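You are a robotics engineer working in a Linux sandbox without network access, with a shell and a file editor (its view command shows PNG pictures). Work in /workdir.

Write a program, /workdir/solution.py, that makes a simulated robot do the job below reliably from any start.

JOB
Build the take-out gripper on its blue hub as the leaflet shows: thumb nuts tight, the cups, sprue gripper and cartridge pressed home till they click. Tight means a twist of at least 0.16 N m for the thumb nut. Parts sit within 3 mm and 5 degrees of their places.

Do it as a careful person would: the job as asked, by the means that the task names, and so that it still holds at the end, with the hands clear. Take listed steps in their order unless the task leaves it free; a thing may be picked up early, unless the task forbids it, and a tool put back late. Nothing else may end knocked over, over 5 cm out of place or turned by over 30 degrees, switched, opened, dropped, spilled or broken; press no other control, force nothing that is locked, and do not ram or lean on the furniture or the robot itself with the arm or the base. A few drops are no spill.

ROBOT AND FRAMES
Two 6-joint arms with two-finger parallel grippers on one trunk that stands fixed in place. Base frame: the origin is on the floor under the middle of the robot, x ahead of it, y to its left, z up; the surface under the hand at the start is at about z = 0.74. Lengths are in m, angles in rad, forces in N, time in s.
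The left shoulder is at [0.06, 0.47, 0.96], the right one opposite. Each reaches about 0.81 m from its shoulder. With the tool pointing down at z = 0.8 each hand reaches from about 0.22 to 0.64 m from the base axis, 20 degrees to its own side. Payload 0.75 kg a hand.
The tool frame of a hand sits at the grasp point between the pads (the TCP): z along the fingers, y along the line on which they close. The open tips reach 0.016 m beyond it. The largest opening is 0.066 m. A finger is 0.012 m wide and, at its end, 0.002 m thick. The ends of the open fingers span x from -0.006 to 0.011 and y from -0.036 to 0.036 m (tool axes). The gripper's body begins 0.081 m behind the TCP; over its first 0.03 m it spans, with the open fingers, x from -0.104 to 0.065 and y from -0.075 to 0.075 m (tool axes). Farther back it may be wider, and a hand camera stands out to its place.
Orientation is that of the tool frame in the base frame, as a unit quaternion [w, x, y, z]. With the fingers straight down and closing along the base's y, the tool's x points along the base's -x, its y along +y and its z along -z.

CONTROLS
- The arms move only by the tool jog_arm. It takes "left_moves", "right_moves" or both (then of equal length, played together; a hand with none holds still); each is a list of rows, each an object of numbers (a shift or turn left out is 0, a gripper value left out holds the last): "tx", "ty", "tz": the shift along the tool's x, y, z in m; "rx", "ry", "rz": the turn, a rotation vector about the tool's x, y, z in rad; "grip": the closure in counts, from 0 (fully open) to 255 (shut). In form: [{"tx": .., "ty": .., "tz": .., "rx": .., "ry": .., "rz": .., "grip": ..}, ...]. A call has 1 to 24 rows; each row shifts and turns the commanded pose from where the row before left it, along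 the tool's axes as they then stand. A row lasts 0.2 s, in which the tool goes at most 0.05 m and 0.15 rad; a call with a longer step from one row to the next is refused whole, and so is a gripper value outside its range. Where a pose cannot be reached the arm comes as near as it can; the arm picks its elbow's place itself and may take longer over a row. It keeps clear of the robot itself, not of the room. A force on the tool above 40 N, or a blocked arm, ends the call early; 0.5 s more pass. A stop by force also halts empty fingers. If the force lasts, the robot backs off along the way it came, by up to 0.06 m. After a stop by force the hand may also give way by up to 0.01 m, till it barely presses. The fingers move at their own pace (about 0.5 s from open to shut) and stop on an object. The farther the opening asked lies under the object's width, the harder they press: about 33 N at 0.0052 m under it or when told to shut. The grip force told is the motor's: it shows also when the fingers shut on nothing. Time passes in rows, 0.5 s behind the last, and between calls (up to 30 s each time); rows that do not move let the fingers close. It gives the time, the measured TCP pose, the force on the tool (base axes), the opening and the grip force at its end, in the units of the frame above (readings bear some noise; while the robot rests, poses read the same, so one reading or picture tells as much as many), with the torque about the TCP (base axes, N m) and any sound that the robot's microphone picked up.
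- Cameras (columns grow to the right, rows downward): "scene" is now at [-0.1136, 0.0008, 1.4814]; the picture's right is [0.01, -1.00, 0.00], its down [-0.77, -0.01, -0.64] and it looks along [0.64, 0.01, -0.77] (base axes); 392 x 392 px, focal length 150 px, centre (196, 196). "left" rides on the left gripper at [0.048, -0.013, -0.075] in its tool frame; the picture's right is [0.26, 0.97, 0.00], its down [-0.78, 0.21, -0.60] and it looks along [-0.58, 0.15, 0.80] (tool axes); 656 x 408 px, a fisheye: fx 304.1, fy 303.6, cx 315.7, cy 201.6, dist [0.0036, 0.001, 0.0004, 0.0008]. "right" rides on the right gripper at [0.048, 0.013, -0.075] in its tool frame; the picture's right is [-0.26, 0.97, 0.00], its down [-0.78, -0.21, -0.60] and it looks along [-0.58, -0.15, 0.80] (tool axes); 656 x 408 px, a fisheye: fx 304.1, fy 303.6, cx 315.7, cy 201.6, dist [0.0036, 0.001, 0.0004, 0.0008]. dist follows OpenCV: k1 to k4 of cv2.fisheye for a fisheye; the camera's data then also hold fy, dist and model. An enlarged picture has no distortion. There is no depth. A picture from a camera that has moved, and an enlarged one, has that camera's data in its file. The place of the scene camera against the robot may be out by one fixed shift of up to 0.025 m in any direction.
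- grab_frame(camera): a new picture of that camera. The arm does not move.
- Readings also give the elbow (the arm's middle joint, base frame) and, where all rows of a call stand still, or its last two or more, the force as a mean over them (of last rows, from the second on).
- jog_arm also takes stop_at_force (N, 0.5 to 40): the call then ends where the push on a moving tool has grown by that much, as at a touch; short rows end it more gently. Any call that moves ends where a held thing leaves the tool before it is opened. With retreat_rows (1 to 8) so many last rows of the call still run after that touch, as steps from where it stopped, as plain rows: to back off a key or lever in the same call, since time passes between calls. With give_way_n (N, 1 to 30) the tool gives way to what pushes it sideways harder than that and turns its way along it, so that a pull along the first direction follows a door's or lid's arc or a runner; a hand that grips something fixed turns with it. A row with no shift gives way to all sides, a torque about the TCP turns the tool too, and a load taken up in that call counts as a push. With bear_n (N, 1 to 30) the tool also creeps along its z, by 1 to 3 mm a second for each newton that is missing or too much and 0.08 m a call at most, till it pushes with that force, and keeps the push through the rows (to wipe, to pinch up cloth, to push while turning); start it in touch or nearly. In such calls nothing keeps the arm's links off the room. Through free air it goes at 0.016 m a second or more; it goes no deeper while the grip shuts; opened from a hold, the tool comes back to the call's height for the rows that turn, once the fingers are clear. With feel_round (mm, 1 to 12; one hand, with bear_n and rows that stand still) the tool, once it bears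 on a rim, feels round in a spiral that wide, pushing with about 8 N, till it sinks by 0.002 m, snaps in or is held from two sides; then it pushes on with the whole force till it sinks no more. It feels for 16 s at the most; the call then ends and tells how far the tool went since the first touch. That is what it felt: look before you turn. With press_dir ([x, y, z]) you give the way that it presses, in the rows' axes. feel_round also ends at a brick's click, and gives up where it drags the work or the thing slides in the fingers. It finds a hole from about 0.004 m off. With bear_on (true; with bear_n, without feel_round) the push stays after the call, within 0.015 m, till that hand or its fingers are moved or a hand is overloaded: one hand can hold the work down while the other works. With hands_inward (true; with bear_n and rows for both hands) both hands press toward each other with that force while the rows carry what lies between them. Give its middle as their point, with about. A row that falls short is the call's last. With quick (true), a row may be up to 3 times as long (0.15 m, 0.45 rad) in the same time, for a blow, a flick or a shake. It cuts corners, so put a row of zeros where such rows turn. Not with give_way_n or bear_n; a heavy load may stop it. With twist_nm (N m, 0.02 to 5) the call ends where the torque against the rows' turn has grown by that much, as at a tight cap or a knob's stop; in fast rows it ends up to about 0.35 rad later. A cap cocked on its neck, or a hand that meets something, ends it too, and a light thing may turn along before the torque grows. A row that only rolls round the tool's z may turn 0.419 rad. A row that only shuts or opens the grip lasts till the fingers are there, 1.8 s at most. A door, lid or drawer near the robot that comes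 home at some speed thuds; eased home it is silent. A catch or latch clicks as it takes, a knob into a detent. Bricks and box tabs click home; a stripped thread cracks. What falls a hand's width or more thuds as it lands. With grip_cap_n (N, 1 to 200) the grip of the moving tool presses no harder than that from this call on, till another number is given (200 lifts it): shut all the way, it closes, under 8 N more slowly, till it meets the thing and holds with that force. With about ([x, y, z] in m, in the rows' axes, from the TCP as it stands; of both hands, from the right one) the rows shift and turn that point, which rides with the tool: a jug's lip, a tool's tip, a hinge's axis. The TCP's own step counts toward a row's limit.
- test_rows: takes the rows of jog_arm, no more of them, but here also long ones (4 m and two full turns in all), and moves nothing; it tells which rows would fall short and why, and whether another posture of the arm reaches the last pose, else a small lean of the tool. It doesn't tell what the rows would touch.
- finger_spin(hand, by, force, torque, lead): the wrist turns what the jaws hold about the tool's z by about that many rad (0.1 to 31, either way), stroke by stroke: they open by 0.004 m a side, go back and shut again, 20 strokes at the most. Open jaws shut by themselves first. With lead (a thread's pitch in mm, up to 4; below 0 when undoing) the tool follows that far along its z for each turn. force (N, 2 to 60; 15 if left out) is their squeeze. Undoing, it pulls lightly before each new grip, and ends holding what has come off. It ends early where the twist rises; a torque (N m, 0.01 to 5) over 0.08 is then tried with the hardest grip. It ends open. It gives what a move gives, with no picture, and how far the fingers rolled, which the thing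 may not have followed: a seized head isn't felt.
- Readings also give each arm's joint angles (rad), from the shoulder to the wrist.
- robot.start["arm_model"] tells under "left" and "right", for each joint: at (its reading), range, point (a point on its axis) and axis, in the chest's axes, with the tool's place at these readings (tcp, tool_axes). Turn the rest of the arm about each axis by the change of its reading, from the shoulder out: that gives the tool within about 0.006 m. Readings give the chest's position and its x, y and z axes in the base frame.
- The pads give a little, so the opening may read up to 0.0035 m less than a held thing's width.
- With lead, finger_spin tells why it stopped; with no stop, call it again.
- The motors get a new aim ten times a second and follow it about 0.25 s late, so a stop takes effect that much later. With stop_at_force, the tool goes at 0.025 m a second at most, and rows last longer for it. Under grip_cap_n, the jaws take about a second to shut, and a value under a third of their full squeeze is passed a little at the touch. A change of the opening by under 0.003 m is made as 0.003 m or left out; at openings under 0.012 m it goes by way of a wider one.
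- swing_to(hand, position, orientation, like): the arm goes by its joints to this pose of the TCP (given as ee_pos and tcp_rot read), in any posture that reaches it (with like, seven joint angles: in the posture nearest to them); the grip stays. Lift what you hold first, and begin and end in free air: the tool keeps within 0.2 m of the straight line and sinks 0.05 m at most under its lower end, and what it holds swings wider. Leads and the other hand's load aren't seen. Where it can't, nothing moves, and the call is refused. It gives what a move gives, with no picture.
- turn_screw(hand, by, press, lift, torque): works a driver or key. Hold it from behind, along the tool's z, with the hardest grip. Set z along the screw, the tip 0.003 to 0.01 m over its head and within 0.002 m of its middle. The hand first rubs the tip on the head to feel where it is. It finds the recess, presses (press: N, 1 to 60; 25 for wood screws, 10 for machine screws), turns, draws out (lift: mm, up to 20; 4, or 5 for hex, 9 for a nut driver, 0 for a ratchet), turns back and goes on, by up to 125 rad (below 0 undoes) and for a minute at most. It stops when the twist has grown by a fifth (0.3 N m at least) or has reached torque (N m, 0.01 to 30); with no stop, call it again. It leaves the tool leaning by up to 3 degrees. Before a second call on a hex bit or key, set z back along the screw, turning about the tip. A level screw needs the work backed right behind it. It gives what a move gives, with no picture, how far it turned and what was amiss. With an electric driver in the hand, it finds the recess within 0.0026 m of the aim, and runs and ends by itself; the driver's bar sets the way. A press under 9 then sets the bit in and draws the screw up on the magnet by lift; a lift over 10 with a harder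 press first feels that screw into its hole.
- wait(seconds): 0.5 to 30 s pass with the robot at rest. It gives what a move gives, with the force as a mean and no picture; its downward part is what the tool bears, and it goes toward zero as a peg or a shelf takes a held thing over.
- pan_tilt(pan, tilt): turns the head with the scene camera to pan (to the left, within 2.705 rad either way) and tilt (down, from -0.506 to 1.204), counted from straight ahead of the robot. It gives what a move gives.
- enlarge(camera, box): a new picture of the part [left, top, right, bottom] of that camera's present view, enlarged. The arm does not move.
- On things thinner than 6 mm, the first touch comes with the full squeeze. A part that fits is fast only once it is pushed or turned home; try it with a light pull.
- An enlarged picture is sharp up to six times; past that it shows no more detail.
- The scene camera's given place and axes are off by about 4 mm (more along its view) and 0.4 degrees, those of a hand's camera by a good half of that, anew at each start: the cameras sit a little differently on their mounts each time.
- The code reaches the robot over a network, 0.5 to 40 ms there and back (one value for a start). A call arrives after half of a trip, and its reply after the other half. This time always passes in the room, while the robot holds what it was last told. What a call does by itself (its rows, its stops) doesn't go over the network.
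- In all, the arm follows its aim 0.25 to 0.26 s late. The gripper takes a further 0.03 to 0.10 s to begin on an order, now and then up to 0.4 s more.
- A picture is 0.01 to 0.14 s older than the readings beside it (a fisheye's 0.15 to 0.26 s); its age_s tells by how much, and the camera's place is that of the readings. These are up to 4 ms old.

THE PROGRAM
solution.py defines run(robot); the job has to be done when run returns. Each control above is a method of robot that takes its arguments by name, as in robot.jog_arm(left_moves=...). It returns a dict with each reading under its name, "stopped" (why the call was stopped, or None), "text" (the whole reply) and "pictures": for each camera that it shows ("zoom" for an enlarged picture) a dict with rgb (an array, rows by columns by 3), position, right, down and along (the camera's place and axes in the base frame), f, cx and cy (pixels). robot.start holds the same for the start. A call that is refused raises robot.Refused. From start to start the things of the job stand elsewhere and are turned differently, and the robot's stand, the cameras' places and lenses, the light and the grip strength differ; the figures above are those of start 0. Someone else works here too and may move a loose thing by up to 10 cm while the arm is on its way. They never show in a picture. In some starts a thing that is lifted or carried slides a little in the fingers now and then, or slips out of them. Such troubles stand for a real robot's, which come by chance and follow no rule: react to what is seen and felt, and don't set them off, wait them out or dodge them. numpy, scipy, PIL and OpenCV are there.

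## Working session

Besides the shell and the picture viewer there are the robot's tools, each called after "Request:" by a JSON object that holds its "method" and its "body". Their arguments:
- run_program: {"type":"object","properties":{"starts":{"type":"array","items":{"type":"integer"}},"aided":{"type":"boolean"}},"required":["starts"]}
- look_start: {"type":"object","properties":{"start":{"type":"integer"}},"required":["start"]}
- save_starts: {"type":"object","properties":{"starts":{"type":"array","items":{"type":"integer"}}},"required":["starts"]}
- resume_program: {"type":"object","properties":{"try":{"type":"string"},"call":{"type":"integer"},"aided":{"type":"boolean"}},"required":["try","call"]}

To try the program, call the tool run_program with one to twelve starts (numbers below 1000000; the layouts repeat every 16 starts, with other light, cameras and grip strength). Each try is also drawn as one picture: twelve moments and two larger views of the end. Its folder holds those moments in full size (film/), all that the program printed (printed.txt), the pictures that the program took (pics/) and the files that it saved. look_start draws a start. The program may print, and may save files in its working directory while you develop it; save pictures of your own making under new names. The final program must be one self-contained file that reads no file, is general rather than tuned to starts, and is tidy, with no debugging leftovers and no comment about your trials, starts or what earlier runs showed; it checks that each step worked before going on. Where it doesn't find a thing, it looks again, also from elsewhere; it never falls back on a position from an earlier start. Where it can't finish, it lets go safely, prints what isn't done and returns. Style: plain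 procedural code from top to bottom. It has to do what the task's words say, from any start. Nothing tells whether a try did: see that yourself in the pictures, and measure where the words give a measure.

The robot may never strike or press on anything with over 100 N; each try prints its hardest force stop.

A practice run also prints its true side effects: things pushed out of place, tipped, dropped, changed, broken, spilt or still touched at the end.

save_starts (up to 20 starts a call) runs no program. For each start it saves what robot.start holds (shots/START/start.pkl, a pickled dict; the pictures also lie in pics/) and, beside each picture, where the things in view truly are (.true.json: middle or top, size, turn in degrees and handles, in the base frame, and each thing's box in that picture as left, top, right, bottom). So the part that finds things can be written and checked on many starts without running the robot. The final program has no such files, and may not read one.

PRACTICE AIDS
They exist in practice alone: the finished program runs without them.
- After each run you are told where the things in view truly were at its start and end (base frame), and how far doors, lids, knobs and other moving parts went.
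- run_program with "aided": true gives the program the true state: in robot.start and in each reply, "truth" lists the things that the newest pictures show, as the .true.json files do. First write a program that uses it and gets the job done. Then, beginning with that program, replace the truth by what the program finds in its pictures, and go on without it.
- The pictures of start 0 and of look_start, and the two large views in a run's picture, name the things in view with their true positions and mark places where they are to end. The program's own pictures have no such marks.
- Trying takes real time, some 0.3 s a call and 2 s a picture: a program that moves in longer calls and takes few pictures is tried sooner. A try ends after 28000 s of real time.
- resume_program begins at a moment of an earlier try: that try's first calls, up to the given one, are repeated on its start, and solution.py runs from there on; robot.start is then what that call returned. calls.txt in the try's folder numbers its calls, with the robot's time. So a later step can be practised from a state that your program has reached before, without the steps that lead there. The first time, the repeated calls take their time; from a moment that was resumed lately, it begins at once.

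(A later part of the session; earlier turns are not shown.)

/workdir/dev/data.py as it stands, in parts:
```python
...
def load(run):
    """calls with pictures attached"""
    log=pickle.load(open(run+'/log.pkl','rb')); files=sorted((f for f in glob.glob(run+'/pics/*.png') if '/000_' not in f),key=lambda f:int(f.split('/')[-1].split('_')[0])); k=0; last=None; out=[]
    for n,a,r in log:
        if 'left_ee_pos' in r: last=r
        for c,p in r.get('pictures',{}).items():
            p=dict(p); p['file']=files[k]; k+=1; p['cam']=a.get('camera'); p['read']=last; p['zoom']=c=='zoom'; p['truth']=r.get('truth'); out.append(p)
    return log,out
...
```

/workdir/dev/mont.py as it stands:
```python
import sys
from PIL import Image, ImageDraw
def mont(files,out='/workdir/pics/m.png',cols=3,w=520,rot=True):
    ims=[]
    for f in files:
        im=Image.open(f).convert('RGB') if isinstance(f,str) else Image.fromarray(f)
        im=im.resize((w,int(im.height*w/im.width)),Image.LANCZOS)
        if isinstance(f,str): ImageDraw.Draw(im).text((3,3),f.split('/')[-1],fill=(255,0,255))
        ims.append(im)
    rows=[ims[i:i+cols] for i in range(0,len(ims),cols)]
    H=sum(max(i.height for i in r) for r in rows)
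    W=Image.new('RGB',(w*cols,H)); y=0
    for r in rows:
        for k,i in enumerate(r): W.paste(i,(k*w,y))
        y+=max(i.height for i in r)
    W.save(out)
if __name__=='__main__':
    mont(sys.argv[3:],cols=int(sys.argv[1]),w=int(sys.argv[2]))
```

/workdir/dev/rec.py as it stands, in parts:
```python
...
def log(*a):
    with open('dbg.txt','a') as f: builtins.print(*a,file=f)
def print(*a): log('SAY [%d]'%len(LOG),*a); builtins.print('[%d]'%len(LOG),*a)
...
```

```bash
cd /workdir && for s in 4 7; do echo == $s; grep -B12 -A32 "left the tool" runs/026_start$s/dbg.txt | cut -c1-170 | grep -v "found\|free " | head -50; done; echo; echo == 6; grep -A75 "CHECKPOINT 6" runs/026_start6/dbg.txt | cut -c1-170 | grep -v "free "
```

```text
== 4
lifted 0.0197 [ 0.6  1.1 -3.9]
  [151] grip cup rail 0.87 [-0.15 -0.03 -0.4  -0.   -0.    0.  ]
  [153] grip cup rail 0.90 [ 0.01 -0.06  0.05  0.   -0.   -0.  ]
  tried [0. 0. 0.] landed [-0.1   0.36  0.  ] 26.0 [-0.6 -1.4 -1.9]
  rail [ 0.37  1.13 -0.43  0.    0.05  0.01] [0.8 0.8 8.2]
  rail [ 0.37  1.13 -0.43  0.    0.05  0.01] [0.8 0.8 8.2]
  rail [ 0.37  1.13 -0.43  0.    0.05  0.01] [0.8 0.8 8.2]
  rail [ 0.37  1.13 -0.43  0.    0.05  0.01] [0.8 0.8 8.2]
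  rail [ 0.37  1.13 -0.43  0.    0.05  0.01] [0.8 0.8 8.2]
  rail [ 0.37  1.13 -0.43  0.    0.05  0.01] [0.8 0.8 8.2]
   [158] jog_arm stopped: stopped in row 3 (right hand): the held thing left the tool; the commanded pose is now the measured one
SAY [159] Trying again: the right hand was stopped: stopped in row 3 (right hand): the held thing left the tool; the commanded pose is now the measured one.
  [168] survey 14
plan cup rail [(np.float64(8.7), True)] right m5.7 c5.7 y0 t0 h90>90 start [-0.04  0.  ] goal [-0.04  0.    0.07]
  [172] locate cup rail 0.95 [-0.1   0.38 -0.73  0.    0.   -0.25]
  [174] locate cup rail 0.96 [ 0.13  0.18  0.23  0.    0.   -0.09]
closed 0.0197 33.3 [0.07 0.24 0.12] [0.24 0.19 4.44]
lifted 0.0197 [-0.1  0.  -3.2]
  [178] grip cup rail 0.90 [-0.45 -0.04  0.27  0.   -0.    0.  ]
  [180] grip cup rail 0.93 [ 0.01 -0.01  0.01  0.   -0.    0.  ]
  tried [0. 0. 0.] landed [-0.39  0.76  0.  ] 27.9 [ 1.4  0.5 -0.2]
  rail [ 0.09  1.38 -0.74  0.11 -0.18  0.11] [2.6 3.  5.2]
  rail [ 0.09  1.38 -0.74  0.11 -0.18  0.11] [2.6 3.  5.2]
  rail [ 0.09  1.38 -0.74  0.11 -0.18  0.11] [2.6 3.  5.2]
  rail [ 0.09  1.38 -0.74  0.11 -0.18  0.11] [2.6 3.  5.2]
  rail [ 0.09  1.38 -0.74  0.11 -0.18  0.11] [2.6 3.  5.2]
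  rail [ 0.09  1.38 -0.74  0.11 -0.18  0.11] [2.6 3.  5.2]
  [186] seat cup rail 0.96 [ 0.2   1.09 -0.15  0.    0.    0.1 ]
CHECKPOINT 2 186 None real 400 cpu 58
  [195] survey 14
plan thumb nut [(np.float64(5.0), True), (np.float64(5.9), False), (np.float64(4.3), False), (-997.0, True), (np.float64(5.9), False), (np.float64(-698.5), False)] left m
  [199] locate thumb nut 0.84 [0.85 0.54 1.08 0.   0.   0.  ]
  [201] locate thumb nut 0.77 [-0.11  0.21 -0.2   0.    0.   -0.  ]
closed 0.0227 33.2 [-0.32 -0.33  0.38] [-3.18  1.56  2.48]
lifted 0.0227 [-0.2  0.3 -2.5]
  [210] grip thumb nut 0.89 [ 0.44  0.19  0.77 -0.   -0.    0.  ]
  [212] grip thumb nut 0.91 [ 0.13  0.04 -0.07  0.    0.   -0.  ]
down [ 0.41 -0.23 -0.91 -0.36 -0.47 -0.14] [ 0.8 -0.9  5.1]
  [224] survey 14
plan thumb nut [(np.float64(5.0), True), (np.float64(8.0), True)] right m5.0 c5.6 y0 t18 h60>60 start [-0.18  0.11] goal [0.04 0.   0.09]
== 7
  [45] hub 0.86 [ 0.    0.6   0.38 -0.06 -0.17 -0.12]
  [47] hub 0.97 [ 0.04 -0.21  0.17 -0.03  0.05  0.04]
  [49] hub 0.97 [-0.2  -0.33 -0.01  0.08 -0.07  0.03]
  [51] hub 0.98 [ 0.23 -0.1   0.04  0.07  0.03  0.02]
  [53] hub 0.91 [ 0.18 -0.09 -0.29 -0.08 -0.01 -0.01]
right map [ -1.2  -19.88   0.2  -14.75   2.44  -7.89  76.24   4.35 -18.83  -0.86  -0.45  -0.3 ]
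CHECKPOINT 0 55 77.8 real 135 cpu 20
  [64] survey 14
plan cup rail [(-997.0, True), (np.float64(3.0), False), (np.float64(-699.4), False), (-997.0, True), (np.float64(3.8), False), (np.float64(2.3), False)] left m7.8 c7.8 y
  [68] locate cup rail 0.88 [-0.18  0.33 -1.39  0.    0.    0.39]
  [70] locate cup rail 0.90 [-0.08  0.14 -0.25  0.    0.   -0.01]
closed 0.0133 33.3 [0.1  0.59 1.01] [ 4.28 -2.34 -0.14]
   [78] jog_arm stopped: stopped in row 4 (left hand): the held thing left the tool; the commanded pose is now the measured one
SAY [79] Trying again: the left hand was stopped: stopped in row 4 (left hand): the held thing left the tool; the commanded pose is now the measured one.
  [92] survey 14
plan cup rail [(-997.0, True), (np.float64(3.0), False), (np.float64(-699.4), False), (-997.0, True), (np.float64(3.8), False), (np.float64(2.3), False)] left m7.8 c7.8 y
  [96] locate cup rail 0.87 [-1.59 -0.14 -0.32  0.    0.    0.25]
  [98] locate cup rail 0.91 [ 0.11 -0.05  0.03  0.    0.    0.  ]
closed 0.0133 33.3 [ 2.02 -0.1   4.03] [-6.24  3.63  0.64]
lifted 0.0133 [ 0.  -0.2 -3.6]
  [109] grip cup rail 0.90 [-1.56  0.22 -0.22  1.    1.92  0.74]
  [111] grip cup rail 0.80 [-0.21  0.04  0.25 -1.07  4.68  1.38]
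down [ 0.14  1.64 -1.9   0.23 -0.25  0.05] [1.1 0.2 8.1]
  [125] survey 14
plan cup rail [(-997.0, True), (np.float64(3.0), False), (np.float64(-699.4), False), (np.float64(5.1), True)] right m2.1 c2.9 y0 t30 h100>90 start [-0.16  0.1 ] goal [0.
  [129] locate cup rail 0.90 [ 0.43 -0.47 -1.2   0.    0.   -0.33]
  [131] locate cup rail 0.84 [-0.19 -0.28  0.16  0.    0.   -0.05]
closed 0.0196 32.9 [-0.27 -0.03  0.5 ] [-1.01 -1.33  0.75]
lifted 0.0196 [ 2.8  4.1 -5.9]
  [138] grip cup rail 0.52 [-0.55  0.34 -0.03 -0.   -0.    0.  ]
  [140] grip cup rail 0.57 [-0.01 -0.04 -0.09 -0.   -0.    0.  ]
  tried [0. 0. 0.] landed [-0.56 -0.43  0.  ] 26.6 [-3.3 -1.9 -0.4]
  rail [0.32 0.61 0.05 0.01 0.11 0.26] [-1.2 -1.7  5.7]
  rail [0.32 0.61 0.05 0.01 0.11 0.26] [-1.2 -1.7  5.7]
  rail [0.32 0.61 0.05 0.01 0.11 0.26] [-1.2 -1.7  5.7]
  rail [0.32 0.61 0.05 0.01 0.11 0.26] [-1.2 -1.7  5.7]
  rail [0.32 0.61 0.05 0.01 0.11 0.26] [-1.2 -1.7  5.7]
  rail [0.32 0.61 0.05 0.01 0.11 0.26] [-1.2 -1.7  5.7]
  [146] seat cup rail 0.72 [ 0.39  0.19  0.16  0.    0.   -0.08]
CHECKPOINT 1 146 None real 320 cpu 52
  [157] survey 14
plan cup rail [(-997.0, True), (np.float64(5.1), False), (np.float64(-698.2), False)] left m4.8 c6.7 y44 t30 h-1>-10 start [0.14 0.18] goal [-0.22  0.1   0.  ]

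== 6
CHECKPOINT 6 643 None real 1087 cpu 92
  [652] survey 14
plan suction cup [(np.float64(10.1), True), (np.float64(10.1), True)] right m7.1 c8.0 y0 t12 h20>50 start [ 0.03 -0.22] goal [-0.04  0.04  0.12]
  [656] locate suction cup 0.98 [-0.27 -0.61 -0.55  0.    0.   -0.  ]
  [658] locate suction cup 0.99 [-0.29 -0.15 -0.17  0.    0.    0.  ]
closed 0.027 33.3 [-0.61  0.19 -0.94] [-0.69  0.09  2.41]
lifted 0.0221 [-0.9 -0.4 -2.1]
SAY [661] Trying again: the suction cup has left the fingers.
  [663] grip suction cup 0.21 [-0.03  0.43  0.47  0.    0.   -0.  ]
down [ 0.75  0.94 -0.21  0.08  0.04 -0.04] [-0.6 -0.1  4.3]
  [675] survey 14
plan suction cup [(np.float64(10.1), True), (np.float64(10.1), True)] right m7.1 c8.0 y0 t12 h20>50 start [ 0.03 -0.22] goal [-0.04  0.04  0.12]
  [679] locate suction cup 0.98 [-0.82 -0.42  0.24  0.    0.   -0.  ]
  [681] locate suction cup 0.97 [-0.65 -0.3  -0.55  0.    0.   -0.  ]
closed 0.027 32.6 [-1.08 -0.6  -0.81] [2.71 0.96 0.56]
lifted 0.0185 [-0.7  1.1 -2.5]
SAY [685] Trying again: the suction cup has left the fingers.
  [687] grip suction cup 0.42 [ 2.75  4.92 -5.21  6.68 -6.4  -1.96]
down [ 3.    1.67  5.82  0.47 -0.63 -0.26] [-2.7 -0.8  9.8]
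  lost suction cup 0.18 [  32.91 -222.4     8.97    0.      0.     -0.  ]
  [699] survey 13
plan suction cup [(np.float64(10.1), True)] right m7.1 c8.0 y0 t12 h30>50 start [ 0.03 -0.16] goal [-0.04  0.04  0.12]
  [703] locate suction cup 0.98 [-0.12 -0.36 -0.69  0.    0.   -0.  ]
  [705] locate suction cup 0.97 [-0.36 -0.3   0.2   0.    0.   -0.  ]
closed 0.0268 32.8 [-0.69  0.06 -0.91] [-0.18  0.11  1.24]
lifted 0.027 [ 1.6  0.9 -1.7]
  [709] grip suction cup 0.93 [ 0.55  0.34 -1.01 -1.48 -3.5   0.29]
  [711] grip suction cup 0.96 [-0.01 -0.01  0.02 -0.    0.    0.  ]
  tried [0. 0. 0.] landed [-0.51  0.06  0.  ] 4.3 [ 3.8  5.3 -0.5]
     press 8 [-0.1  -0.01  0.9 ] [4.36 5.05 6.17] 0.027
     press 12 [-0.22 -0.14  0.84] [-1.99 -1.97  4.98] 0.027
     press 16 [-0.3  -0.23  0.73] [-1.46 -1.06  8.44] 0.027
     press 20 [-0.26 -0.21  0.73] [-1.56 -0.87  9.96] 0.027
     press 24 [-0.2  -0.09  0.74] [ 0.7   1.35 12.54] 0.027
     press 28 [-0.22 -0.17  0.62] [ 2.51  2.75 14.83] 0.027
     press 32 [-0.27 -0.24  0.51] [ 5.01  6.16 16.83] 0.027
     press 36 [-0.32 -0.25  0.51] [ 2.49  2.66 17.39] 0.027
     press 40 [-0.46 -0.4   0.08] [ 6.63  8.28 20.02] 0.027
   [722] heard snap
     press 44 [-0.23 -0.24 -0.78] [ 8.26 10.11 21.13] 0.027
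  [726] seat suction cup 0.96 [ 0.08  0.04 -0.39  0.    0.   -0.  ]
CHECKPOINT 7 726 None real 1182 cpu 100
  found suction cup 0.66 [  31.19 -207.93   10.      0.      0.      0.  ]
  [735] survey 14
plan suction cup [(np.float64(11.0), True)] right m8.0 c8.0 y0 t0 h20>40 start [ 0.03 -0.21] goal [-0.04 -0.04  0.12]
  [739] locate suction cup 0.17 [ 7.01 -3.68 -0.12  0.    0.   -0.  ]
SAY [739] Trying again: the suction cup is not where it was.
  lost suction cup 0.66 [  31.24 -208.03   10.      0.      0.      0.  ]
  found suction cup 0.67 [  29.73 -206.42   10.      0.      0.     -0.  ]
  [748] survey 14
plan suction cup [(np.float64(11.0), True)] right m8.0 c8.0 y0 t0 h20>40 start [ 0.03 -0.21] goal [-0.04 -0.04  0.12]
  [752] locate suction cup 0.12 [ 7.54 -3.23 -1.12  0.    0.    0.  ]
SAY [752] Trying again: the suction cup is not where it was.
  lost suction cup 0.66 [  31.18 -208.01   10.      0.      0.      0.  ]
  found suction cup 0.63 [  31.03 -207.92   10.      0.      0.      0.  ]
  [761] survey 14
plan suction cup [(np.float64(11.0), True)] right m8.0 c8.0 y0 t0 h20>40 start [ 0.03 -0.21] goal [-0.04 -0.04  0.12]
  [765] locate suction cup 0.18 [ 7.14 -4.28 -0.12  0.    0.   -0.  ]
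SAY [765] Trying again: the suction cup is not where it was.
  lost suction cup 0.64 [  31.12 -207.96   10.      0.      0.      0.  ]
  found suction cup 0.64 [  31.12 -207.92   10.      0.      0.      0.  ]
  [774] survey 14
plan suction cup [(np.float64(11.0), True)] right m8.0 c8.0 y0 t0 h20>40 start [ 0.03 -0.21] goal [-0.04 -0.04  0.12]
  [778] locate suction cup 0.18 [ 6.83 -3.91  0.02  0.    0.   -0.  ]
SAY [778] Trying again: the suction cup is not where it was.
  lost suction cup 0.66 [  31.22 -208.01   10.      0.      0.      0.  ]
  found suction cup 0.64 [  30.02 -206.64   10.      0.      0.     -0.  ]
  [787] survey 14
plan suction cup [(np.float64(11.0), True)] right m8.0 c8.0 y0 t0 h20>40 start [ 0.03 -0.21] goal [-0.04 -0.04  0.12]
  [791] locate suction cup 0.17 [ 7.71 -4.95  0.74  0.    0.   -0.  ]
SAY [791] Trying again: the suction cup is not where it was.
  lost suction cup 0.66 [  31.17 -207.93   10.      0.      0.      0.  ]
```

```bash
cd /workdir && python3 dev/mont.py 3 440 runs/026_start6/d0658* runs/026_start6/d0663* runs/026_start6/d0681* runs/026_start6/d0687* runs/026_start6/d0699* runs/026_start6/d0739*; grep -B8 -A22 "SAY \[771" runs/026_start7/dbg.txt | cut -c1-170 | grep -v "free "; python3 - <<'E'
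import pickle
L=pickle.load(open('/workdir/runs/026_start7/log.pkl','rb'))
for i in range(75,82):
    n,k,r=L[i-1]; print(i,n,r['left_ee_pos'],r['left_gripper_width'],r['left_finger_force'],r['left_force'],r['stopped'],r.get('heard'))
L=pickle.load(open('/workdir/runs/026_start4/log.pkl','rb'))
for i in range(155,161):
    n,k,r=L[i-1]; print(i,n,r['right_ee_pos'],r['right_gripper_width'],r['right_finger_force'],r['right_force'],r['stopped'],r.get('heard'), k if i==157 else '')
E
```

```text
  [751] seat suction cup 0.98 [ 1.16  1.13 -0.25  0.    0.   -0.  ]
CHECKPOINT 6 751 None real 1155 cpu 108
  [762] survey 14
plan suction cup [(np.float64(10.1), True), (np.float64(10.1), True)] right m7.1 c7.9 y0 t12 h20>50 start [ 0.07 -0.27] goal [-0.04  0.04  0.12]
  [766] locate suction cup 0.98 [ 0.25 -0.18  0.45  0.    0.    0.  ]
  [768] locate suction cup 0.98 [ 0.32 -0.33  0.59  0.    0.    0.  ]
closed 0.0269 33.3 [ 0.43 -0.2  -0.81] [1.21 0.35 1.9 ]
lifted 0.0199 [-0.5  0.5 -2.4]
SAY [771] Trying again: the suction cup has left the fingers.
  [773] grip suction cup 0.35 [-0.02  2.95  6.22 -0.   -0.    0.  ]
down [ 2.99  0.23  6.02  0.19 -0.76  0.13] [-1.8 -0.4  8.9]
  lost suction cup 0.00 [  67.94 -258.18   11.04    0.      0.      0.  ]
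  found suction cup 0.66 [ 111.63 -226.31   10.      0.      0.     -0.  ]
  [787] survey 14
plan suction cup [(np.float64(10.1), True), (np.float64(10.1), True)] right m7.1 c7.9 y0 t12 h20>50 start [ 0.11 -0.23] goal [-0.04  0.04  0.12]
  [791] locate suction cup 0.04 [-0.2  -0.34 -0.06  0.    0.    0.  ]
SAY [791] Trying again: the suction cup is not where it was.
  lost suction cup 0.71 [ 112.35 -226.34   10.      0.      0.      0.  ]
  found suction cup 0.67 [ 111.85 -226.43   10.      0.      0.     -0.  ]
  [802] survey 14
plan suction cup [(np.float64(10.1), True), (np.float64(10.1), True)] right m7.1 c7.9 y0 t12 h20>50 start [ 0.11 -0.23] goal [-0.04  0.04  0.12]
  [806] locate suction cup 0.03 [-0.66 -0.23 -0.1   0.    0.   -0.  ]
SAY [806] Trying again: the suction cup is not where it was.
  lost suction cup 0.69 [ 112.05 -226.3    10.      0.      0.     -0.  ]
  [817] survey 13
plan suction cup [(np.float64(10.1), True)] right m7.1 c7.9 y0 t12 h30>50 start [-0.01 -0.23] goal [-0.04  0.04  0.12]
  [820] locate suction cup 0.99 [ 0.16 -0.49  0.77  0.    0.   -0.  ]
  [822] locate suction cup 0.98 [-0.09 -0.13  0.11  0.    0.   -0.  ]
closed 0.0266 32.8 [-0.7   0.65 -1.31] [-0.13 -0.33  1.45]
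lifted 0.0269 [ 0.  -0.6 -3.2]
75 jog_arm [0.5533, 0.1675, 0.807] 0.0269 0.0 [5.4, -2.8, -2.5] None None
76 jog_arm [0.5511, 0.1676, 0.8041] 0.0269 0.0 [7.1, -3.6, -1.0] None None
77 jog_arm [0.5507, 0.1681, 0.8044] 0.0133 33.3 [4.1, -1.6, 0.6] None None
78 jog_arm [0.5533, 0.1676, 0.8258] 0.0 25.5 [-1.8, 0.4, -0.2] stopped in row 4 (left hand): the held thing left the tool; the commanded pose is now the measured one None
79 swing_to [0.5532, 0.1678, 0.8259] 0.0 25.7 [-0.3, -0.9, 0.7] None None
80 jog_arm [0.5539, 0.1676, 0.8257] 0.008 0.1 [0.4, -1.1, 0.0] None None
81 jog_arm [0.5535, 0.1679, 0.8505] 0.008 0.1 [1.6, -0.8, -2.5] None None
155 jog_arm [0.4709, -0.0575, 0.8414] 0.0197 33.5 [0.6, 0.8, -0.5] None None 
156 jog_arm [0.4711, -0.0574, 0.833] 0.0197 32.7 [0.8, 0.8, 8.2] None None 
157 jog_arm [0.4706, -0.0579, 0.8276] 0.0286 6.9 [-3.3, -3.9, -0.2] None None {'right_moves': [{'grip': 148}, {'tz': 0.0}, {'tz': 0.0}]}
158 jog_arm [0.4705, -0.0586, 0.8524] 0.0266 0.1 [0.2, -0.5, -3.1] stopped in row 3 (right hand): the held thing left the tool; the commanded pose is now the measured one None 
159 swing_to [0.47, -0.0588, 0.8525] 0.0266 0.0 [-3.7, -2.7, -1.9] None None 
160 jog_arm [0.3464, -0.309, 0.9832] 0.0266 0.1 [3.4, 2.0, -0.1] None None 
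```

View /workdir/pics/m.png

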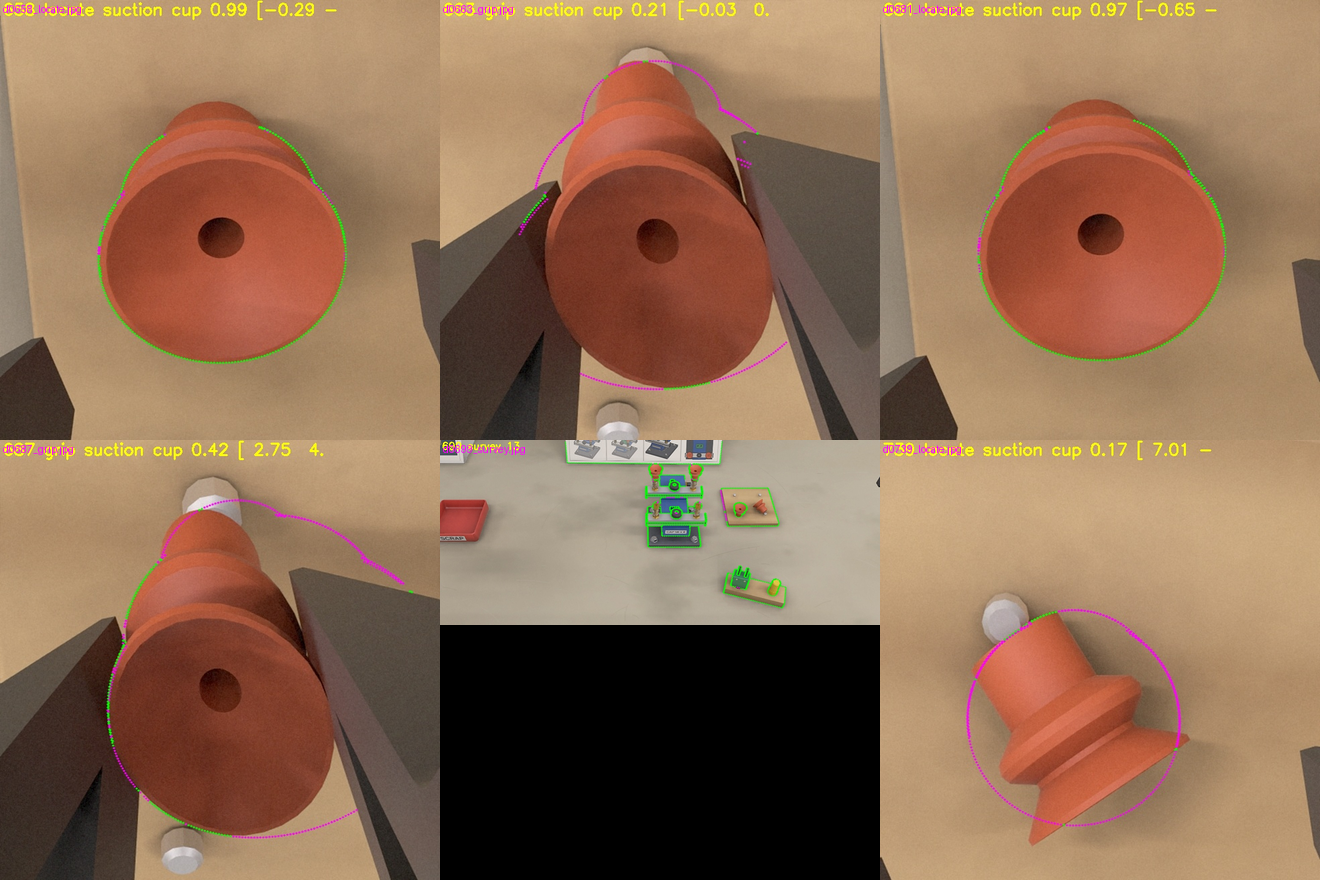

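```bash
cd /workdir && for d in runs/02[56]_start*; do echo -n "$(basename $d): "; awk '/^plan suction/{p=1; match($0,/t[0-9]+ h-?[0-9]+>-?[0-9]+/); h=substr($0,RSTART,RLENGTH)} /^plan (sprue|vac)/{p=0} p&&/^closed/{c=$2; f=$3} p&&/^lifted/{printf "[%s %s %s>%s] ",h,f,c*1000,$2*1000}' $d/dbg.txt; echo; done; python3 - <<'E'
import pickle
L=pickle.load(open('/workdir/runs/026_start6/log.pkl','rb'))
for i in list(range(658,667))+list(range(681,691)):
    n,k,r=L[i-1]
    if n!='enlarge': print(i,n,r['clock'],r['right_ee_pos'],r['right_gripper_width'],r['right_finger_force'],r['right_force'],r['stopped'],r.get('heard'))
print(L[660][2]['text'])
E
```

```text
025_start0: [t27 h60>40 32.8 27.7>28.2] [t12 h30>40 33.0 27.1>27.5] [t12 h20>50 32.5 26.8>27.1] [t0 h20>40 32.9 26.8>27.1] 
025_start1: [t27 h60>40 30.1 27.9>28.2] [t12 h20>30 30.5 26.7>27] [t12 h20>50 30.1 27>27] [t12 h90>40 29.6 27>27.3] 
025_start2: [t27 h50>40 33.3 28>28] [t12 h20>40 32.8 27.2>27.2] [t12 h20>50 33.4 27.2>27.2] [t0 h10>40 32.4 26.8>27.2] 
025_start3: [t27 h20>40 32.9 27.8>28.2] [t12 h20>30 33.2 27.2>27.2] [t12 h10>40 33.2 26.6>26.6] [t15 h10>40 33.1 26.6>26.9] 
026_start10: [t27 h50>40 32.9 27.8>28.4] [t12 h20>40 32.7 27>27.3] [t12 h20>50 32.5 27>27] [t0 h10>40 33.5 26.7>27] 
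026_start11: [t27 h-20>40 33.0 27>27.3] [t12 h30>30 33.7 27.3>27.3] [t12 h30>40 32.8 27>27.3] [t0 h30>40 32.6 27>27.3] 
026_start12: 
026_start13: [t27 h-20>40 32.7 28>28.3] [t12 h20>40 33.0 26.6>26.9] [t12 h20>50 33.0 26.9>27.3] [t0 h10>40 33.3 26.6>26.9] 
026_start14: [t27 h60>50 33.0 27.5>28.1] [t12 h20>40 33.0 27>27.3] [t12 h20>50 33.3 26.7>27.3] [t0 h20>40 32.8 27>27.3] 
026_start15: [t27 h40>40 32.8 27.8>28] [t12 h20>40 33.0 26.7>27] [t9 h10>50 33.0 27.2>27.5] [t0 h20>40 32.6 26>26.2] 
026_start4: [t27 h-20>40 32.8 27.5>27.8] [t12 h20>30 33.4 26.9>27.2] [t9 h20>50 32.8 26.9>26.9] [t0 h20>40 33.0 26.6>27] 
026_start5: [t27 h-10>40 28.8 26.7>26.9] [t12 h20>30 29.1 26.9>27.4] [t12 h30>40 28.8 26.7>26.9] [t0 h20>40 29.0 27.1>27.6] 
026_start6: [t27 h50>40 32.8 27.8>28.1] [t12 h20>40 33.5 27>27.3] [t12 h20>50 33.3 27>22.1] [t12 h20>50 32.6 27>18.5] [t12 h30>50 32.8 26.8>27] 
026_start7: [t27 h60>50 32.8 26.6>27.3] [t12 h20>40 32.9 27.3>27.6] [t12 h20>50 33.3 26.9>19.9] [t12 h30>50 32.8 26.6>26.9] 
026_start8: [t30 h-20>40 32.8 28.1>28.2] [t15 h10>30 32.5 26.5>26.9] [t12 h20>40 32.9 27.2>27.5] [t0 h10>40 32.7 26.4>26.5] 
026_start9: [t30 h50>40 33.3 28.1>28.1] [t15 h20>30 33.3 26.6>27] [t15 h30>50 33.4 27>27.4] [t0 h20>40 33.2 27>27.4] 
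659 jog_arm 1157.1 [0.5456, -0.2866, 0.7801] 0.0424 0.0 [-0.3, -0.3, 0.8] None None
660 jog_arm 1158.4 [0.545, -0.287, 0.7794] 0.027 33.3 [-0.5, 0.2, 1.8] None None
661 jog_arm 1159.8 [0.5463, -0.2867, 0.7994] 0.0221 29.4 [-0.9, -0.4, -2.1] None None
662 jog_arm 1161.3 [0.5441, -0.2875, 0.7926] 0.0185 33.3 [-0.2, 0.1, 1.3] None None
664 jog_arm 1163.1 [0.5459, -0.2865, 0.7792] 0.026 32.9 [-0.6, -0.1, 4.3] None None
665 jog_arm 1164.9 [0.5459, -0.2865, 0.7791] 0.0341 0.1 [1.0, 0.7, 0.0] None None
666 jog_arm 1166.2 [0.5477, -0.2863, 0.8044] 0.0341 0.1 [-0.5, -1.0, -2.6] None None
682 jog_arm 1186.7 [0.5464, -0.287, 0.7808] 0.0421 0.1 [0.9, -0.7, 1.0] None None
683 jog_arm 1187.6 [0.545, -0.2877, 0.7797] 0.0421 0.1 [2.1, 0.3, -0.6] None None
684 jog_arm 1189.0 [0.5446, -0.2879, 0.7792] 0.027 32.6 [2.8, 0.6, -0.1] None None
685 jog_arm 1190.3 [0.5455, -0.2868, 0.8] 0.0185 32.7 [-0.7, 1.1, -2.5] None None
686 jog_arm 1191.8 [0.5442, -0.2885, 0.794] 0.0182 33.3 [0.7, 0.0, 0.7] None None
688 jog_arm 1193.7 [0.547, -0.2863, 0.785] 0.0185 32.4 [-2.7, -0.8, 9.8] None None
689 jog_arm 1196.1 [0.5471, -0.2864, 0.7851] 0.0263 0.1 [1.2, -0.2, -0.2] None None
690 jog_arm 1197.4 [0.548, -0.2862, 0.8107] 0.0263 0.0 [-0.1, -0.3, -2.0] None None
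clock: 1159.8
left_ee_pos: [0.2866, 0.405, 1.014]
left_tcp_rot: [-0.003, 0.007, 1.0, -0.011]
left_force: [-0.3, 0.3, -0.2]
left_ft_torque: [-0.02, -0.01, 0.02]
left_gripper_width: 0.0304
left_finger_force: 0.0
left_joint angles: [0.26, -0.396, 0.0, 2.121, 0.024, 1.417, 0.241]
left_elbow: [0.0011, 0.4861, 1.2602]
right_ee_pos: [0.5463, -0.2867, 0.7994]
right_tcp_rot: [0.098, -0.176, 0.979, 0.014]
right_force: [-0.9, -0.4, -2.1]
right_ft_torque: [-0.03, -0.01, -0.01]
right_gripper_width: 0.0221
right_finger_force: 29.4
right_joint angles: [0.365, 0.658, 0.0, 1.499, -0.012, 0.789, 0.016]
right_elbow: [0.275, -0.388, 1.1609]
right joints allow a turn about the tool's z of: [2.967, -2.967]
chest position: [0.0, -0.0002, 0.9601]
chest axes: [[1.0, 0.0, 0.0], [0.0, 1.0, 0.0], [0.0, 0.0, 1.0]]
head pan, tilt: [0.0, 0.85]
```

```bash
cd /workdir && python3 dev/mont.py 3 440 runs/026_start6/d0709* runs/026_start7/d0773* $(ls runs/026_start6/d0[56]*_grip.jpg | head -4)
```

```text
(no output)
```

View /workdir/pics/m.png

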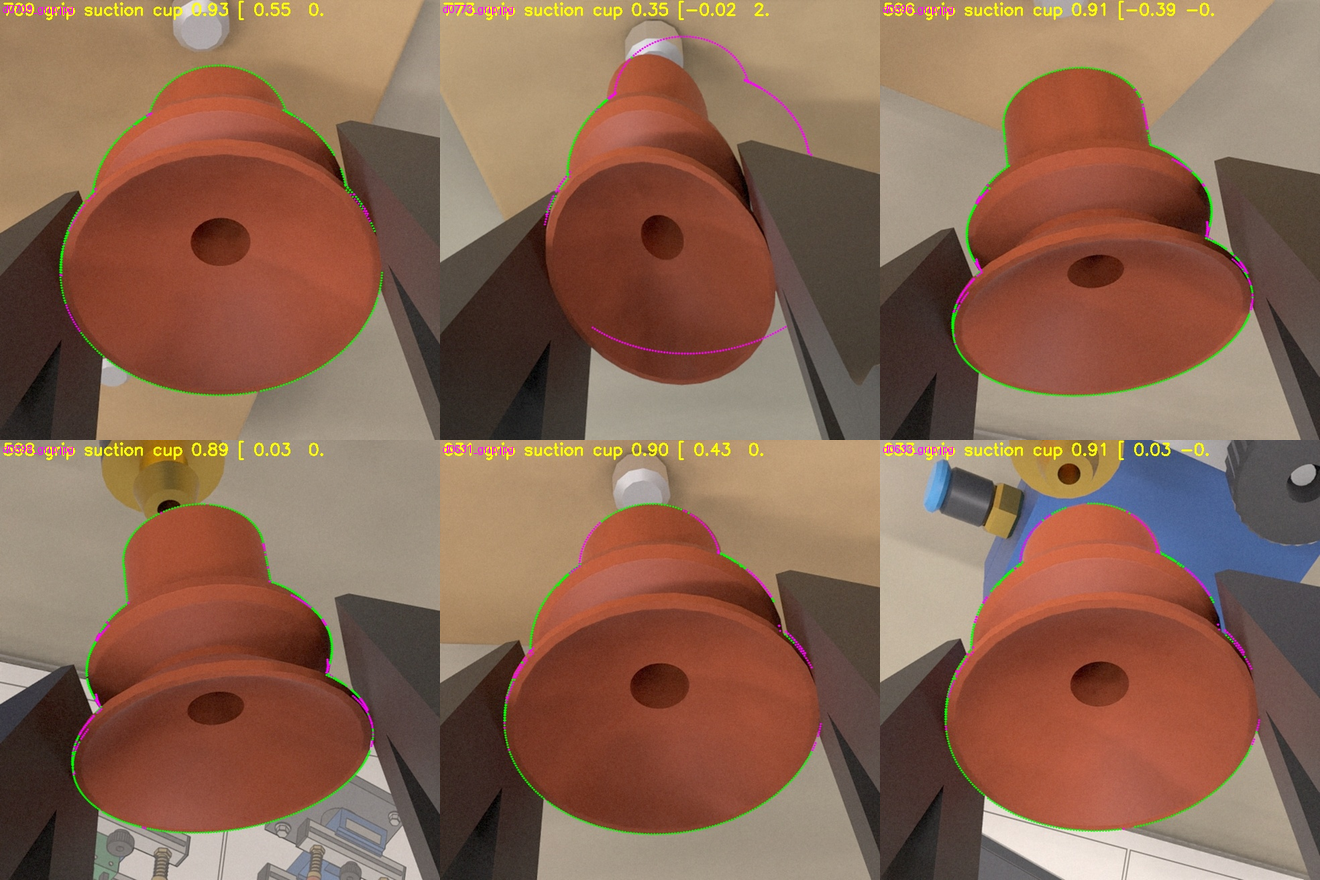

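```bash
cd /workdir && for s in 10 14; do echo == $s; grep -A112 "CHECKPOINT 9" runs/026_start$s/dbg.txt | cut -c1-150 | grep -v "found\|lost" | awk '/pushed/{p++; if(p%2==1) next} {print}' | head -85; done
```

```text
== 10
CHECKPOINT 9 770 None real 1202 cpu 104
  [781] survey 14
plan vacuum cartridge [(np.float64(4.8), True)] right m1.8 c2.5 y0 t27 h90>40 start [-0.14 -0.19] goal [0.09 0.   0.07]
  [785] locate vacuum cartridge 0.97 [-0.65  0.06 -0.81  0.    0.   -0.  ]
  [787] locate vacuum cartridge 0.94 [-0.23  0.15  0.15  0.    0.    0.  ]
closed 0.0145 33.0 [-0.46 -0.45 -0.13] [0.2  0.48 0.17]
lifted 0.0145 [ 0.2 -0.2 -3.1]
     free 0.90 [ 0.02  0.03 -0.17  0.35 -0.65 -0.18]
  [794] grip vacuum cartridge 0.92 [-0.29 -0.15  0.21  0.    0.   -0.  ]
     free 0.90 [ 0.37  0.18 -0.43  0.27 -0.63 -0.15]
  [797] grip vacuum cartridge 0.92 [ 0.09  0.04 -0.09  0.   -0.   -0.  ]
  tried [0. 0. 0.] landed [-0.65  2.63  0.  ] 11.6 [-5.9 -3.4  4.4]
     pushed [-2.4   1.23 11.61  0.39  0.46  0.15] [-1.15 -0.09  5.91]
  tried [0. 0. 0.] landed [-0.46  1.6   0.  ] 11.6 [-4.  -2.8  2.5]
     pushed [-1.13  0.75 11.29  0.35  0.54  0.01] [-3.34 -1.9   5.59]
  tried [0. 0. 0.] landed [0.17 1.81 0.  ] 11.1 [0.7 0.7 5.3]
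     pushed [-1.23  1.35 11.04  0.58  0.47 -0.02] [2.25 2.43 7.52]
     free 0.89 [ 0.31  0.1  -0.82 -0.5   6.7   0.25]
  [810] grip vacuum cartridge 0.89 [ 0.31  0.1  -0.82 -0.5   6.7   0.25]
  tried [0. 0. 0.] landed [-0.46  1.83  0.  ] 11.5 [4.8 4.7 7.6]
     pushed [-1.3  -0.11 11.63  0.38  0.25  0.38] [-0.1   0.66  5.86]
  tried [0. 0. 0.] landed [ 1.21 -0.83  0.  ] 11.4 [-0.2  2.   5.9]
     pushed [ 1.26 -0.25 11.48  0.41  0.17  0.24] [-1.12 -0.56  5.54]
  tried [0. 0. 0.] landed [-0.17  0.28  0.  ] 11.2 [1.9 1.9 6.6]
     pushed [-0.24 -0.36 11.08  0.57  0.46  0.31] [1.89 2.1  8.51]
     free 0.85 [-0.37 -0.02  0.51  0.42  4.22 -0.29]
  [823] grip vacuum cartridge 0.85 [-0.37 -0.02  0.51  0.42  4.22 -0.29]
  tried [ 0.   -0.25  0.  ] landed [ 0.85 -1.73  0.  ] 11.1 [1.1 2.1 6.1]
     pushed [ 1.8  -0.18 11.04  0.47  0.33 -0.12] [1.45 1.94 6.37]
  tried [-0.25 -0.25  0.  ] landed [ 0.47 -2.04  0.  ] 11.3 [-3.6 -1.3  3.5]
     pushed [ 1.79 -0.94 11.31  0.32  0.05  0.26] [-2.47 -1.13  6.37]
  tried [-0.25 -0.25  0.  ] landed [0.73 2.95 0.  ] 18.3 [0.  2.1 9.8]
     pushed [-1.97  2.07 18.32  1.15  0.15  0.54] [1.2  2.25 9.71]
     free 0.85 [ 0.49  0.04 -0.87 -0.14  1.61  0.1 ]
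  [836] grip vacuum cartridge 0.85 [ 0.49  0.04 -0.87 -0.14  1.61  0.1 ]
  tried [-0.25 -0.25  0.  ] landed [-0.58  2.45  0.  ] 20.8 [-1.3  0.2  9. ]
     pushed [-2.29  0.9  20.68  1.24 -0.14  0.74] [-1.21  1.09 10.54]
  tried [-0.25 -0.25  0.  ] landed [-0.6   1.29  0.  ] 20.6 [-2.  -1.4  8.7]
     pushed [-0.61  0.67 20.17  1.31 -0.18  0.77] [-0.57  1.29 11.15]
  tried [ 0.   -0.25  0.  ] landed [-1.3  -2.12  0.  ] 11.7 [0.3 1.4 4.6]
     pushed [ 0.96 -1.79 11.67  0.5   0.42  0.05] [1.54 2.11 5.8 ]
     free 0.74 [ 0.45  0.07  2.47  0.23 -2.43 -0.19]
  [849] grip vacuum cartridge 0.74 [ 0.45  0.07  2.47  0.23 -2.43 -0.19]
   [850] heard pop
  tried [ 0.   -0.25  0.  ] landed [-0.93 -1.07  0.  ] 11.6 [2.4 2.2 3.9]
     pushed [ 0.31 -2.23  9.19  0.24  0.5   0.34] [1.21 1.8  7.68]
  tried [0.25 0.   0.  ] landed [-1.02 -1.86  0.  ] 9.2 [-0.5 -0.3  4.5]
     pushed [ 0.89 -1.99  9.2  -0.06  0.35  0.37] [0.1  0.61 6.53]
  tried [0.25 0.   0.  ] landed [-0.51 -1.83  0.  ] 9.1 [-0.6 -1.   3.2]
     pushed [ 0.99 -1.62  9.12 -0.26  0.46  0.24] [-3.03 -1.14  4.55]
     free 0.00 [ 0.  0.  0. -0. -0. -0.]
  [862] grip vacuum cartridge 0.00 [ 0.  0.  0. -0. -0. -0.]
  tried [0.25 0.   0.  ] landed [-0.09 -0.32  0.  ] 9.1 [-2.1 -0.4  3. ]
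     pushed [ 0.36 -0.72  9.06 -0.17  0.43  0.31] [-2.29 -0.74  4.16]
  tried [0.75 0.25 0.  ] landed [ 0.11 -0.78  0.  ] 9.0 [-2.6 -0.7  3.8]
     pushed [0.88 0.38 9.14 0.04 0.26 0.39] [1.41 1.66 6.35]
  tried [1.  0.5 0. ] landed [ 0.59 -0.95  0.  ] 8.9 [-1.9 -0.8  3.2]
     press 8 [1.98 0.3  8.72] [-1.2  -0.16  8.94] 0.0145
     press 12 [2.45 0.79 8.52] [-1.07 -0.04 10.99] 0.0145
     press 16 [2.48 1.07 8.43] [ 2.08  2.35 14.73] 0.0145
     press 20 [2.38 1.12 8.42] [-0.74 -0.22 16.97] 0.0145
     press 24 [2.46 1.34 8.35] [ 0.52  0.28 20.71] 0.0145
     press 28 [2.43 1.39 8.04] [ 2.02  1.62 24.53] 0.0145
     press 32 [2.27 1.67 7.96] [ 3.81  3.55 28.6 ] 0.0145
     press 36 [1.93 1.65 6.09] [ 6.25  4.86 30.73] 0.0145
     press 40 [1.89 1.58 5.63] [ 2.57  2.88 33.21] 0.0145
   [882] heard thud
     press 8 [-3.29 -1.58 -9.24] [-2.61 -2.31  0.48] 0.0
SAY [889] Trying again: the vacuum cartridge did not click.
  [902] survey 14
plan vacuum cartridge [(np.float64(-4.5), True)] right m-7.5 c-6.6 y0 t39 h20>40 start [0.13 0.  ] goal [0.09 0.   0.07]
SAY [902] Trying again: there is no way to take a vacuum cartridge.
  [911] survey 14
plan vacuum cartridge [(np.float64(-6.6), True)] right m-9.6 c-7.3 y0 t45 h40>-0 start [0.14 0.02] goal [0.09 0.   0.07]
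SAY [911] Trying again: there is no way to take a vacuum cartridge.
  [920] survey 14
plan vacuum cartridge [(np.float64(-6.6), True)] right m-9.6 c-7.4 y0 t45 h40>-0 start [0.14 0.02] goal [0.09 0.   0.07]
SAY [920] Trying again: there is no way to take a vacuum cartridge.
  [929] survey 14
plan vacuum cartridge [(np.float64(-6.7), True)] right m-9.7 c-7.5 y0 t45 h40>-0 start [0.14 0.02] goal [0.09 0.   0.07]
SAY [929] Trying again: there is no way to take a vacuum cartridge.
  [938] survey 14
plan vacuum cartridge [(np.float64(-6.6), True)] right m-9.6 c-7.3 y0 t45 h40>-0 start [0.14 0.02] goal [0.09 0.   0.07]
SAY [938] Trying again: there is no way to take a vacuum cartridge.
== 14
CHECKPOINT 9 727 None real 1163 cpu 95
  [736] survey 14
plan vacuum cartridge [(np.float64(4.9), True)] right m1.9 c2.5 y0 t27 h90>40 start [-0.1  -0.21] goal [0.09 0.   0.07]
  [740] locate vacuum cartridge 0.97 [ 0.43 -0.57 -0.28  0.    0.   -0.  ]
  [742] locate vacuum cartridge 0.97 [-0.19 -0.03 -0.3   0.    0.   -0.  ]
closed 0.0146 33.5 [0.7  0.26 0.33] [2.91 0.42 0.54]
lifted 0.0146 [ 0.5 -0.4 -1.9]
     free 0.91 [-0.01  0.03  0.08 -0.65 -0.35  0.33]
  [747] grip vacuum cartridge 0.83 [-0.3   0.21  0.65 -0.   -0.    0.  ]
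     free 0.93 [ 1.48 -0.15  1.11  0.03 -0.57 -0.01]
  [750] grip vacuum cartridge 0.93 [ 1.34 -0.17  1.29 -0.   -0.    0.  ]
  tried [0. 0. 0.] landed [-0.23  2.76  0.  ] 11.8 [1.9 3.1 6.5]
     pushed [-2.26  1.2  11.66  0.18  0.3   0.15] [-0.17  0.51  5.97]
  tried [0. 0. 0.] landed [0.42 2.78 0.  ] 11.8 [4.1 3.7 8.1]
     pushed [-1.8   0.94 11.78  0.32  0.36  0.  ] [-0.14  0.51  7.02]
  tried [0. 0. 0.] landed [-0.27  0.38  0.  ] 11.5 [2.7 2.5 5.9]
     pushed [-0.51  0.6  11.3   0.45  0.54  0.06] [4.01 3.23 8.43]
     free 0.90 [ 0.14  0.05 -0.51 -0.36  1.61  0.19]
  [763] grip vacuum cartridge 0.90 [ 0.14  0.05 -0.51 -0.36  1.61  0.19]
  tried [ 0.25 -0.25  0.  ] landed [1.25 1.47 0.  ] 11.7 [3.8 4.4 6.1]
     pushed [-0.28  1.76 11.58  0.9   0.51  0.17] [1.36 1.54 5.9 ]
  tried [ 0.25 -0.25  0.  ] landed [-0.73 -1.12  0.  ] 11.9 [-1.5 -0.5  4.8]
     pushed [ 0.35 -0.85 11.8   0.49  0.47  0.18] [-3.56 -2.52  5.28]
  tried [ 0.25 -0.25  0.  ] landed [-0.23 -0.54  0.  ] 11.7 [-4.8 -3.8  2.3]
     pushed [ 0.31 -0.79 11.56  0.2   0.37  0.19] [1.74 1.59 7.06]
     free 0.88 [-0.08 -0.04 -0.31  0.54  5.01 -0.3 ]
  [776] grip vacuum cartridge 0.88 [-0.08 -0.04 -0.31  0.54  5.01 -0.3 ]
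  tried [0.5 0.  0. ] landed [1.02 2.24 0.  ] 11.7 [-0.3  0.7  3.8]
     pushed [-0.96  2.54 11.55  0.71  0.58  0.02] [3.12 3.48 8.35]
  tried [0.5 0.  0. ] landed [0.18 0.31 0.  ] 11.7 [1.  1.3 5.9]
     pushed [-0.    0.14 11.64  0.4   0.56  0.26] [1.64 2.   5.98]
  tried [ 1.  -0.5  0. ] landed [ 1.86 -0.94  0.  ] 11.6 [1.7 1.1 5.1]
     pushed [ 1.9   0.8  11.53  0.58  0.46  0.19] [2.77 2.7  6.43]
     free 0.87 [-0.47 -0.09  0.81 -0.43  6.54  0.29]
  [789] grip vacuum cartridge 0.87 [-0.47 -0.09  0.81 -0.43  6.54  0.29]
  tried [ 0.75 -0.25  0.  ] landed [ 0.78 -2.47  0.  ] 11.4 [-2.  -1.3  5.1]
     pushed [ 2.32 -0.7  11.27  0.39  0.43  0.29] [-0.24 -0.12  6.38]
  tried [ 0.75 -0.25  0.  ] landed [ 1.48 -2.05  0.  ] 11.5 [0.2 0.6 3.8]
     pushed [ 2.37 -0.5  11.53  0.25  0.42  0.16] [-0.99 -0.08  5.34]
  tried [ 0.75 -0.25  0.  ] landed [ 1.36 -2.    0.  ] 11.6 [-0.3  0.1  4.7]
     pushed [ 2.42 -0.25 11.42  0.25  0.39 -0.02] [-1.01 -0.83  6.64]
     free 0.00 [ 0.  0.  0. -0.  0.  0.]
  [802] grip vacuum cartridge 0.00 [ 0.  0.  0. -0.  0.  0.]
  tried [ 0.75 -0.25  0.  ] landed [1.68 1.96 0.  ] 18.0 [-1.3 -0.6  6.9]
     pushed [-0.11  2.48 17.83  0.88 -0.09  0.33] [0.35 0.63 8.66]
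  tried [ 0.75 -0.25  0.  ] landed [0.41 2.18 0.  ] 18.5 [-3.6 -1.9  7.3]
     pushed [-1.21  1.78 18.48  0.9   0.22  0.45] [-1.82 -0.54  9.2 ]
  tried [ 0.75 -0.25  0.  ] landed [0.57 0.04 0.  ] 18.2 [-1.8 -0.4  7. ]
     pushed [ 0.89  0.31 17.91  0.78 -0.1   0.36] [-0.2   0.83  8.52]
     free 0.80 [-0.16 -0.01  0.    0.59  0.5  -0.5 ]
  [815] grip vacuum cartridge 0.78 [-0.2  -0.04  0.13  0.    0.   -0.  ]
  tried [-1.25  0.5   0.  ] landed [-0.46  2.18  0.  ] 19.0 [-0.5 -1.7  9. ]
     pushed [-1.83  0.81 18.87  1.08  0.06  0.67] [1.01 1.33 7.7 ]
  tried [-1.25  0.5   0.  ] landed [-1.41  1.44  0.  ] 19.1 [0.1 1.  7.5]
     pushed [-1.66 -0.19 18.93  0.92  0.05  0.53] [-0.41  0.35 11.2 ]
  tried [-1.25  0.    0.  ] landed [-1.42  0.05  0.  ] 19.0 [-2.3 -0.7  8.3]
     pushed [-1.03 -1.37 18.78  0.62  0.28  0.59] [-2.53 -1.18  8.86]
     free 0.71 [ 0.17  0.05 -0.32  0.52  0.16 -0.45]
  [828] grip vacuum cartridge 0.65 [-0.07 -0.02  0.12  0.    0.   -0.  ]
  tried [ 0.75 -0.5   0.  ] landed [ 1.11 -2.49  0.  ] 14.6 [1.  1.3 4.6]
     pushed [ 2.35 -1.18 14.14  0.36  0.37  0.31] [0.24 0.38 5.95]
  tried [ 0.75 -0.5   0.  ] landed [ 0.87 -2.68  0.  ] 13.8 [ 0.8 -0.3  3.6]
     pushed [ 2.52 -1.23 13.34  0.22  0.45  0.09] [-0.69 -0.45  5.92]
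  tried [ 0.75 -0.5   0.  ] landed [ 0.36 -2.35  0.  ] 14.0 [-3.3 -2.   7.5]
     pushed [ 2.45 -0.9  13.18  0.34  0.37  0.27] [ 0.04 -0.09  6.73]
     free 0.00 [ 0.  0.  0. -0.  0. -0.]
  [841] grip vacuum cartridge 0.00 [ 0.  0.  0. -0.  0. -0.]
  tried [ 0.75 -0.25  0.  ] landed [ 0.47 -2.99  0.  ] 13.4 [-4.9 -3.   9.1]
     pushed [ 2.37 -1.49 11.31 -0.05  0.52  0.09] [-2.33 -1.6   6.17]
  tried [ 0.75 -0.25  0.  ] landed [-0.1  -3.17  0.  ] 11.7 [-5.9 -3.8  9.2]
     pushed [ 2.65 -1.13 11.07 -0.1   0.47  0.02] [-2.85 -2.09  6.23]
  tried [ 0.75 -0.25  0.  ] landed [ 1.99 -2.19  0.  ] 11.3 [-1.7  0.3  3.6]
     pushed [ 2.46  0.26 11.33 -0.12  0.29  0.27] [-0.3  -0.39  5.67]
SAY [853] Trying again: the vacuum cartridge would not enter its seat.
     free 0.97 [ 1.48  0.05  0.42  0.18 -0.16 -0.15]
  [856] grip vacuum cartridge 0.93 [ 1.4  -0.04  0.53  0.    0.   -0.  ]
down [ 5.11  4.81 11.28  1.62 -0.36 -0.24] [-3.1 -0.9 19.5]
  [868] survey 13
  [871] survey 13
  [874] survey 13
  [877] survey 13
  [880] survey 14
plan vacuum cartridge [(np.float64(4.9), True)] right m1.9 c2.5 y0 t27 h90>40 start [-0.1  -0.23] goal [0.09 0.   0.07]
  [884] locate vacuum cartridge 0.46 [0.84 1.92 2.83 0.   0.   0.  ]
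SAY [884] Trying again: the vacuum cartridge is not where it was.
```

```bash
cd /workdir && for d in runs/02[56]_start*; do echo -n "$(basename $d): "; awk '/^CHECKPOINT/{if(k!="") printf "%s ",n; k=$2; n=0} /tried/{n++} END{print n}' $d/dbg.txt; done; python3 dev/mont.py 3 440 $(ls runs/026_start5/d080*_seat.jpg) $(ls runs/026_start8/d091*_seat.jpg) $(ls runs/026_start9/d088*_seat.jpg) $(ls runs/026_start14/d07[2-9]*_grip.jpg | tail -3)
```

```text
025_start0: 1 1 1 1 1 1 1 1 20 4
025_start1: 1 1 1 1 1 1 1 2 5 2
025_start2: 1 1 1 1 1 1 1 1 1 10
025_start3: 1 1 1 1 1 1 2 2 6 2
026_start10: 1 1 1 1 1 1 1 1 8 18
026_start11: 1 1 1 1 1 2 1 1 1 48
026_start12: 
026_start13: 1 1 1 1 1 1 1 1 1 1
026_start14: 1 1 1 1 1 1 1 1 14 24
026_start15: 1 1 1 1 1 1 2 1 4 1
026_start4: 1 2 1 1 1 1 1 1 4 1
026_start5: 1 1 1 1 1 1 1 1 1 1
026_start6: 1 1 2 1 1 1 1 0
026_start7: 1 1 2 1 5 1 1 0
026_start8: 1 1 2 1 1 2 1 2 1 1
026_start9: 1 1 1 1 1 1 1 1 10 2
```

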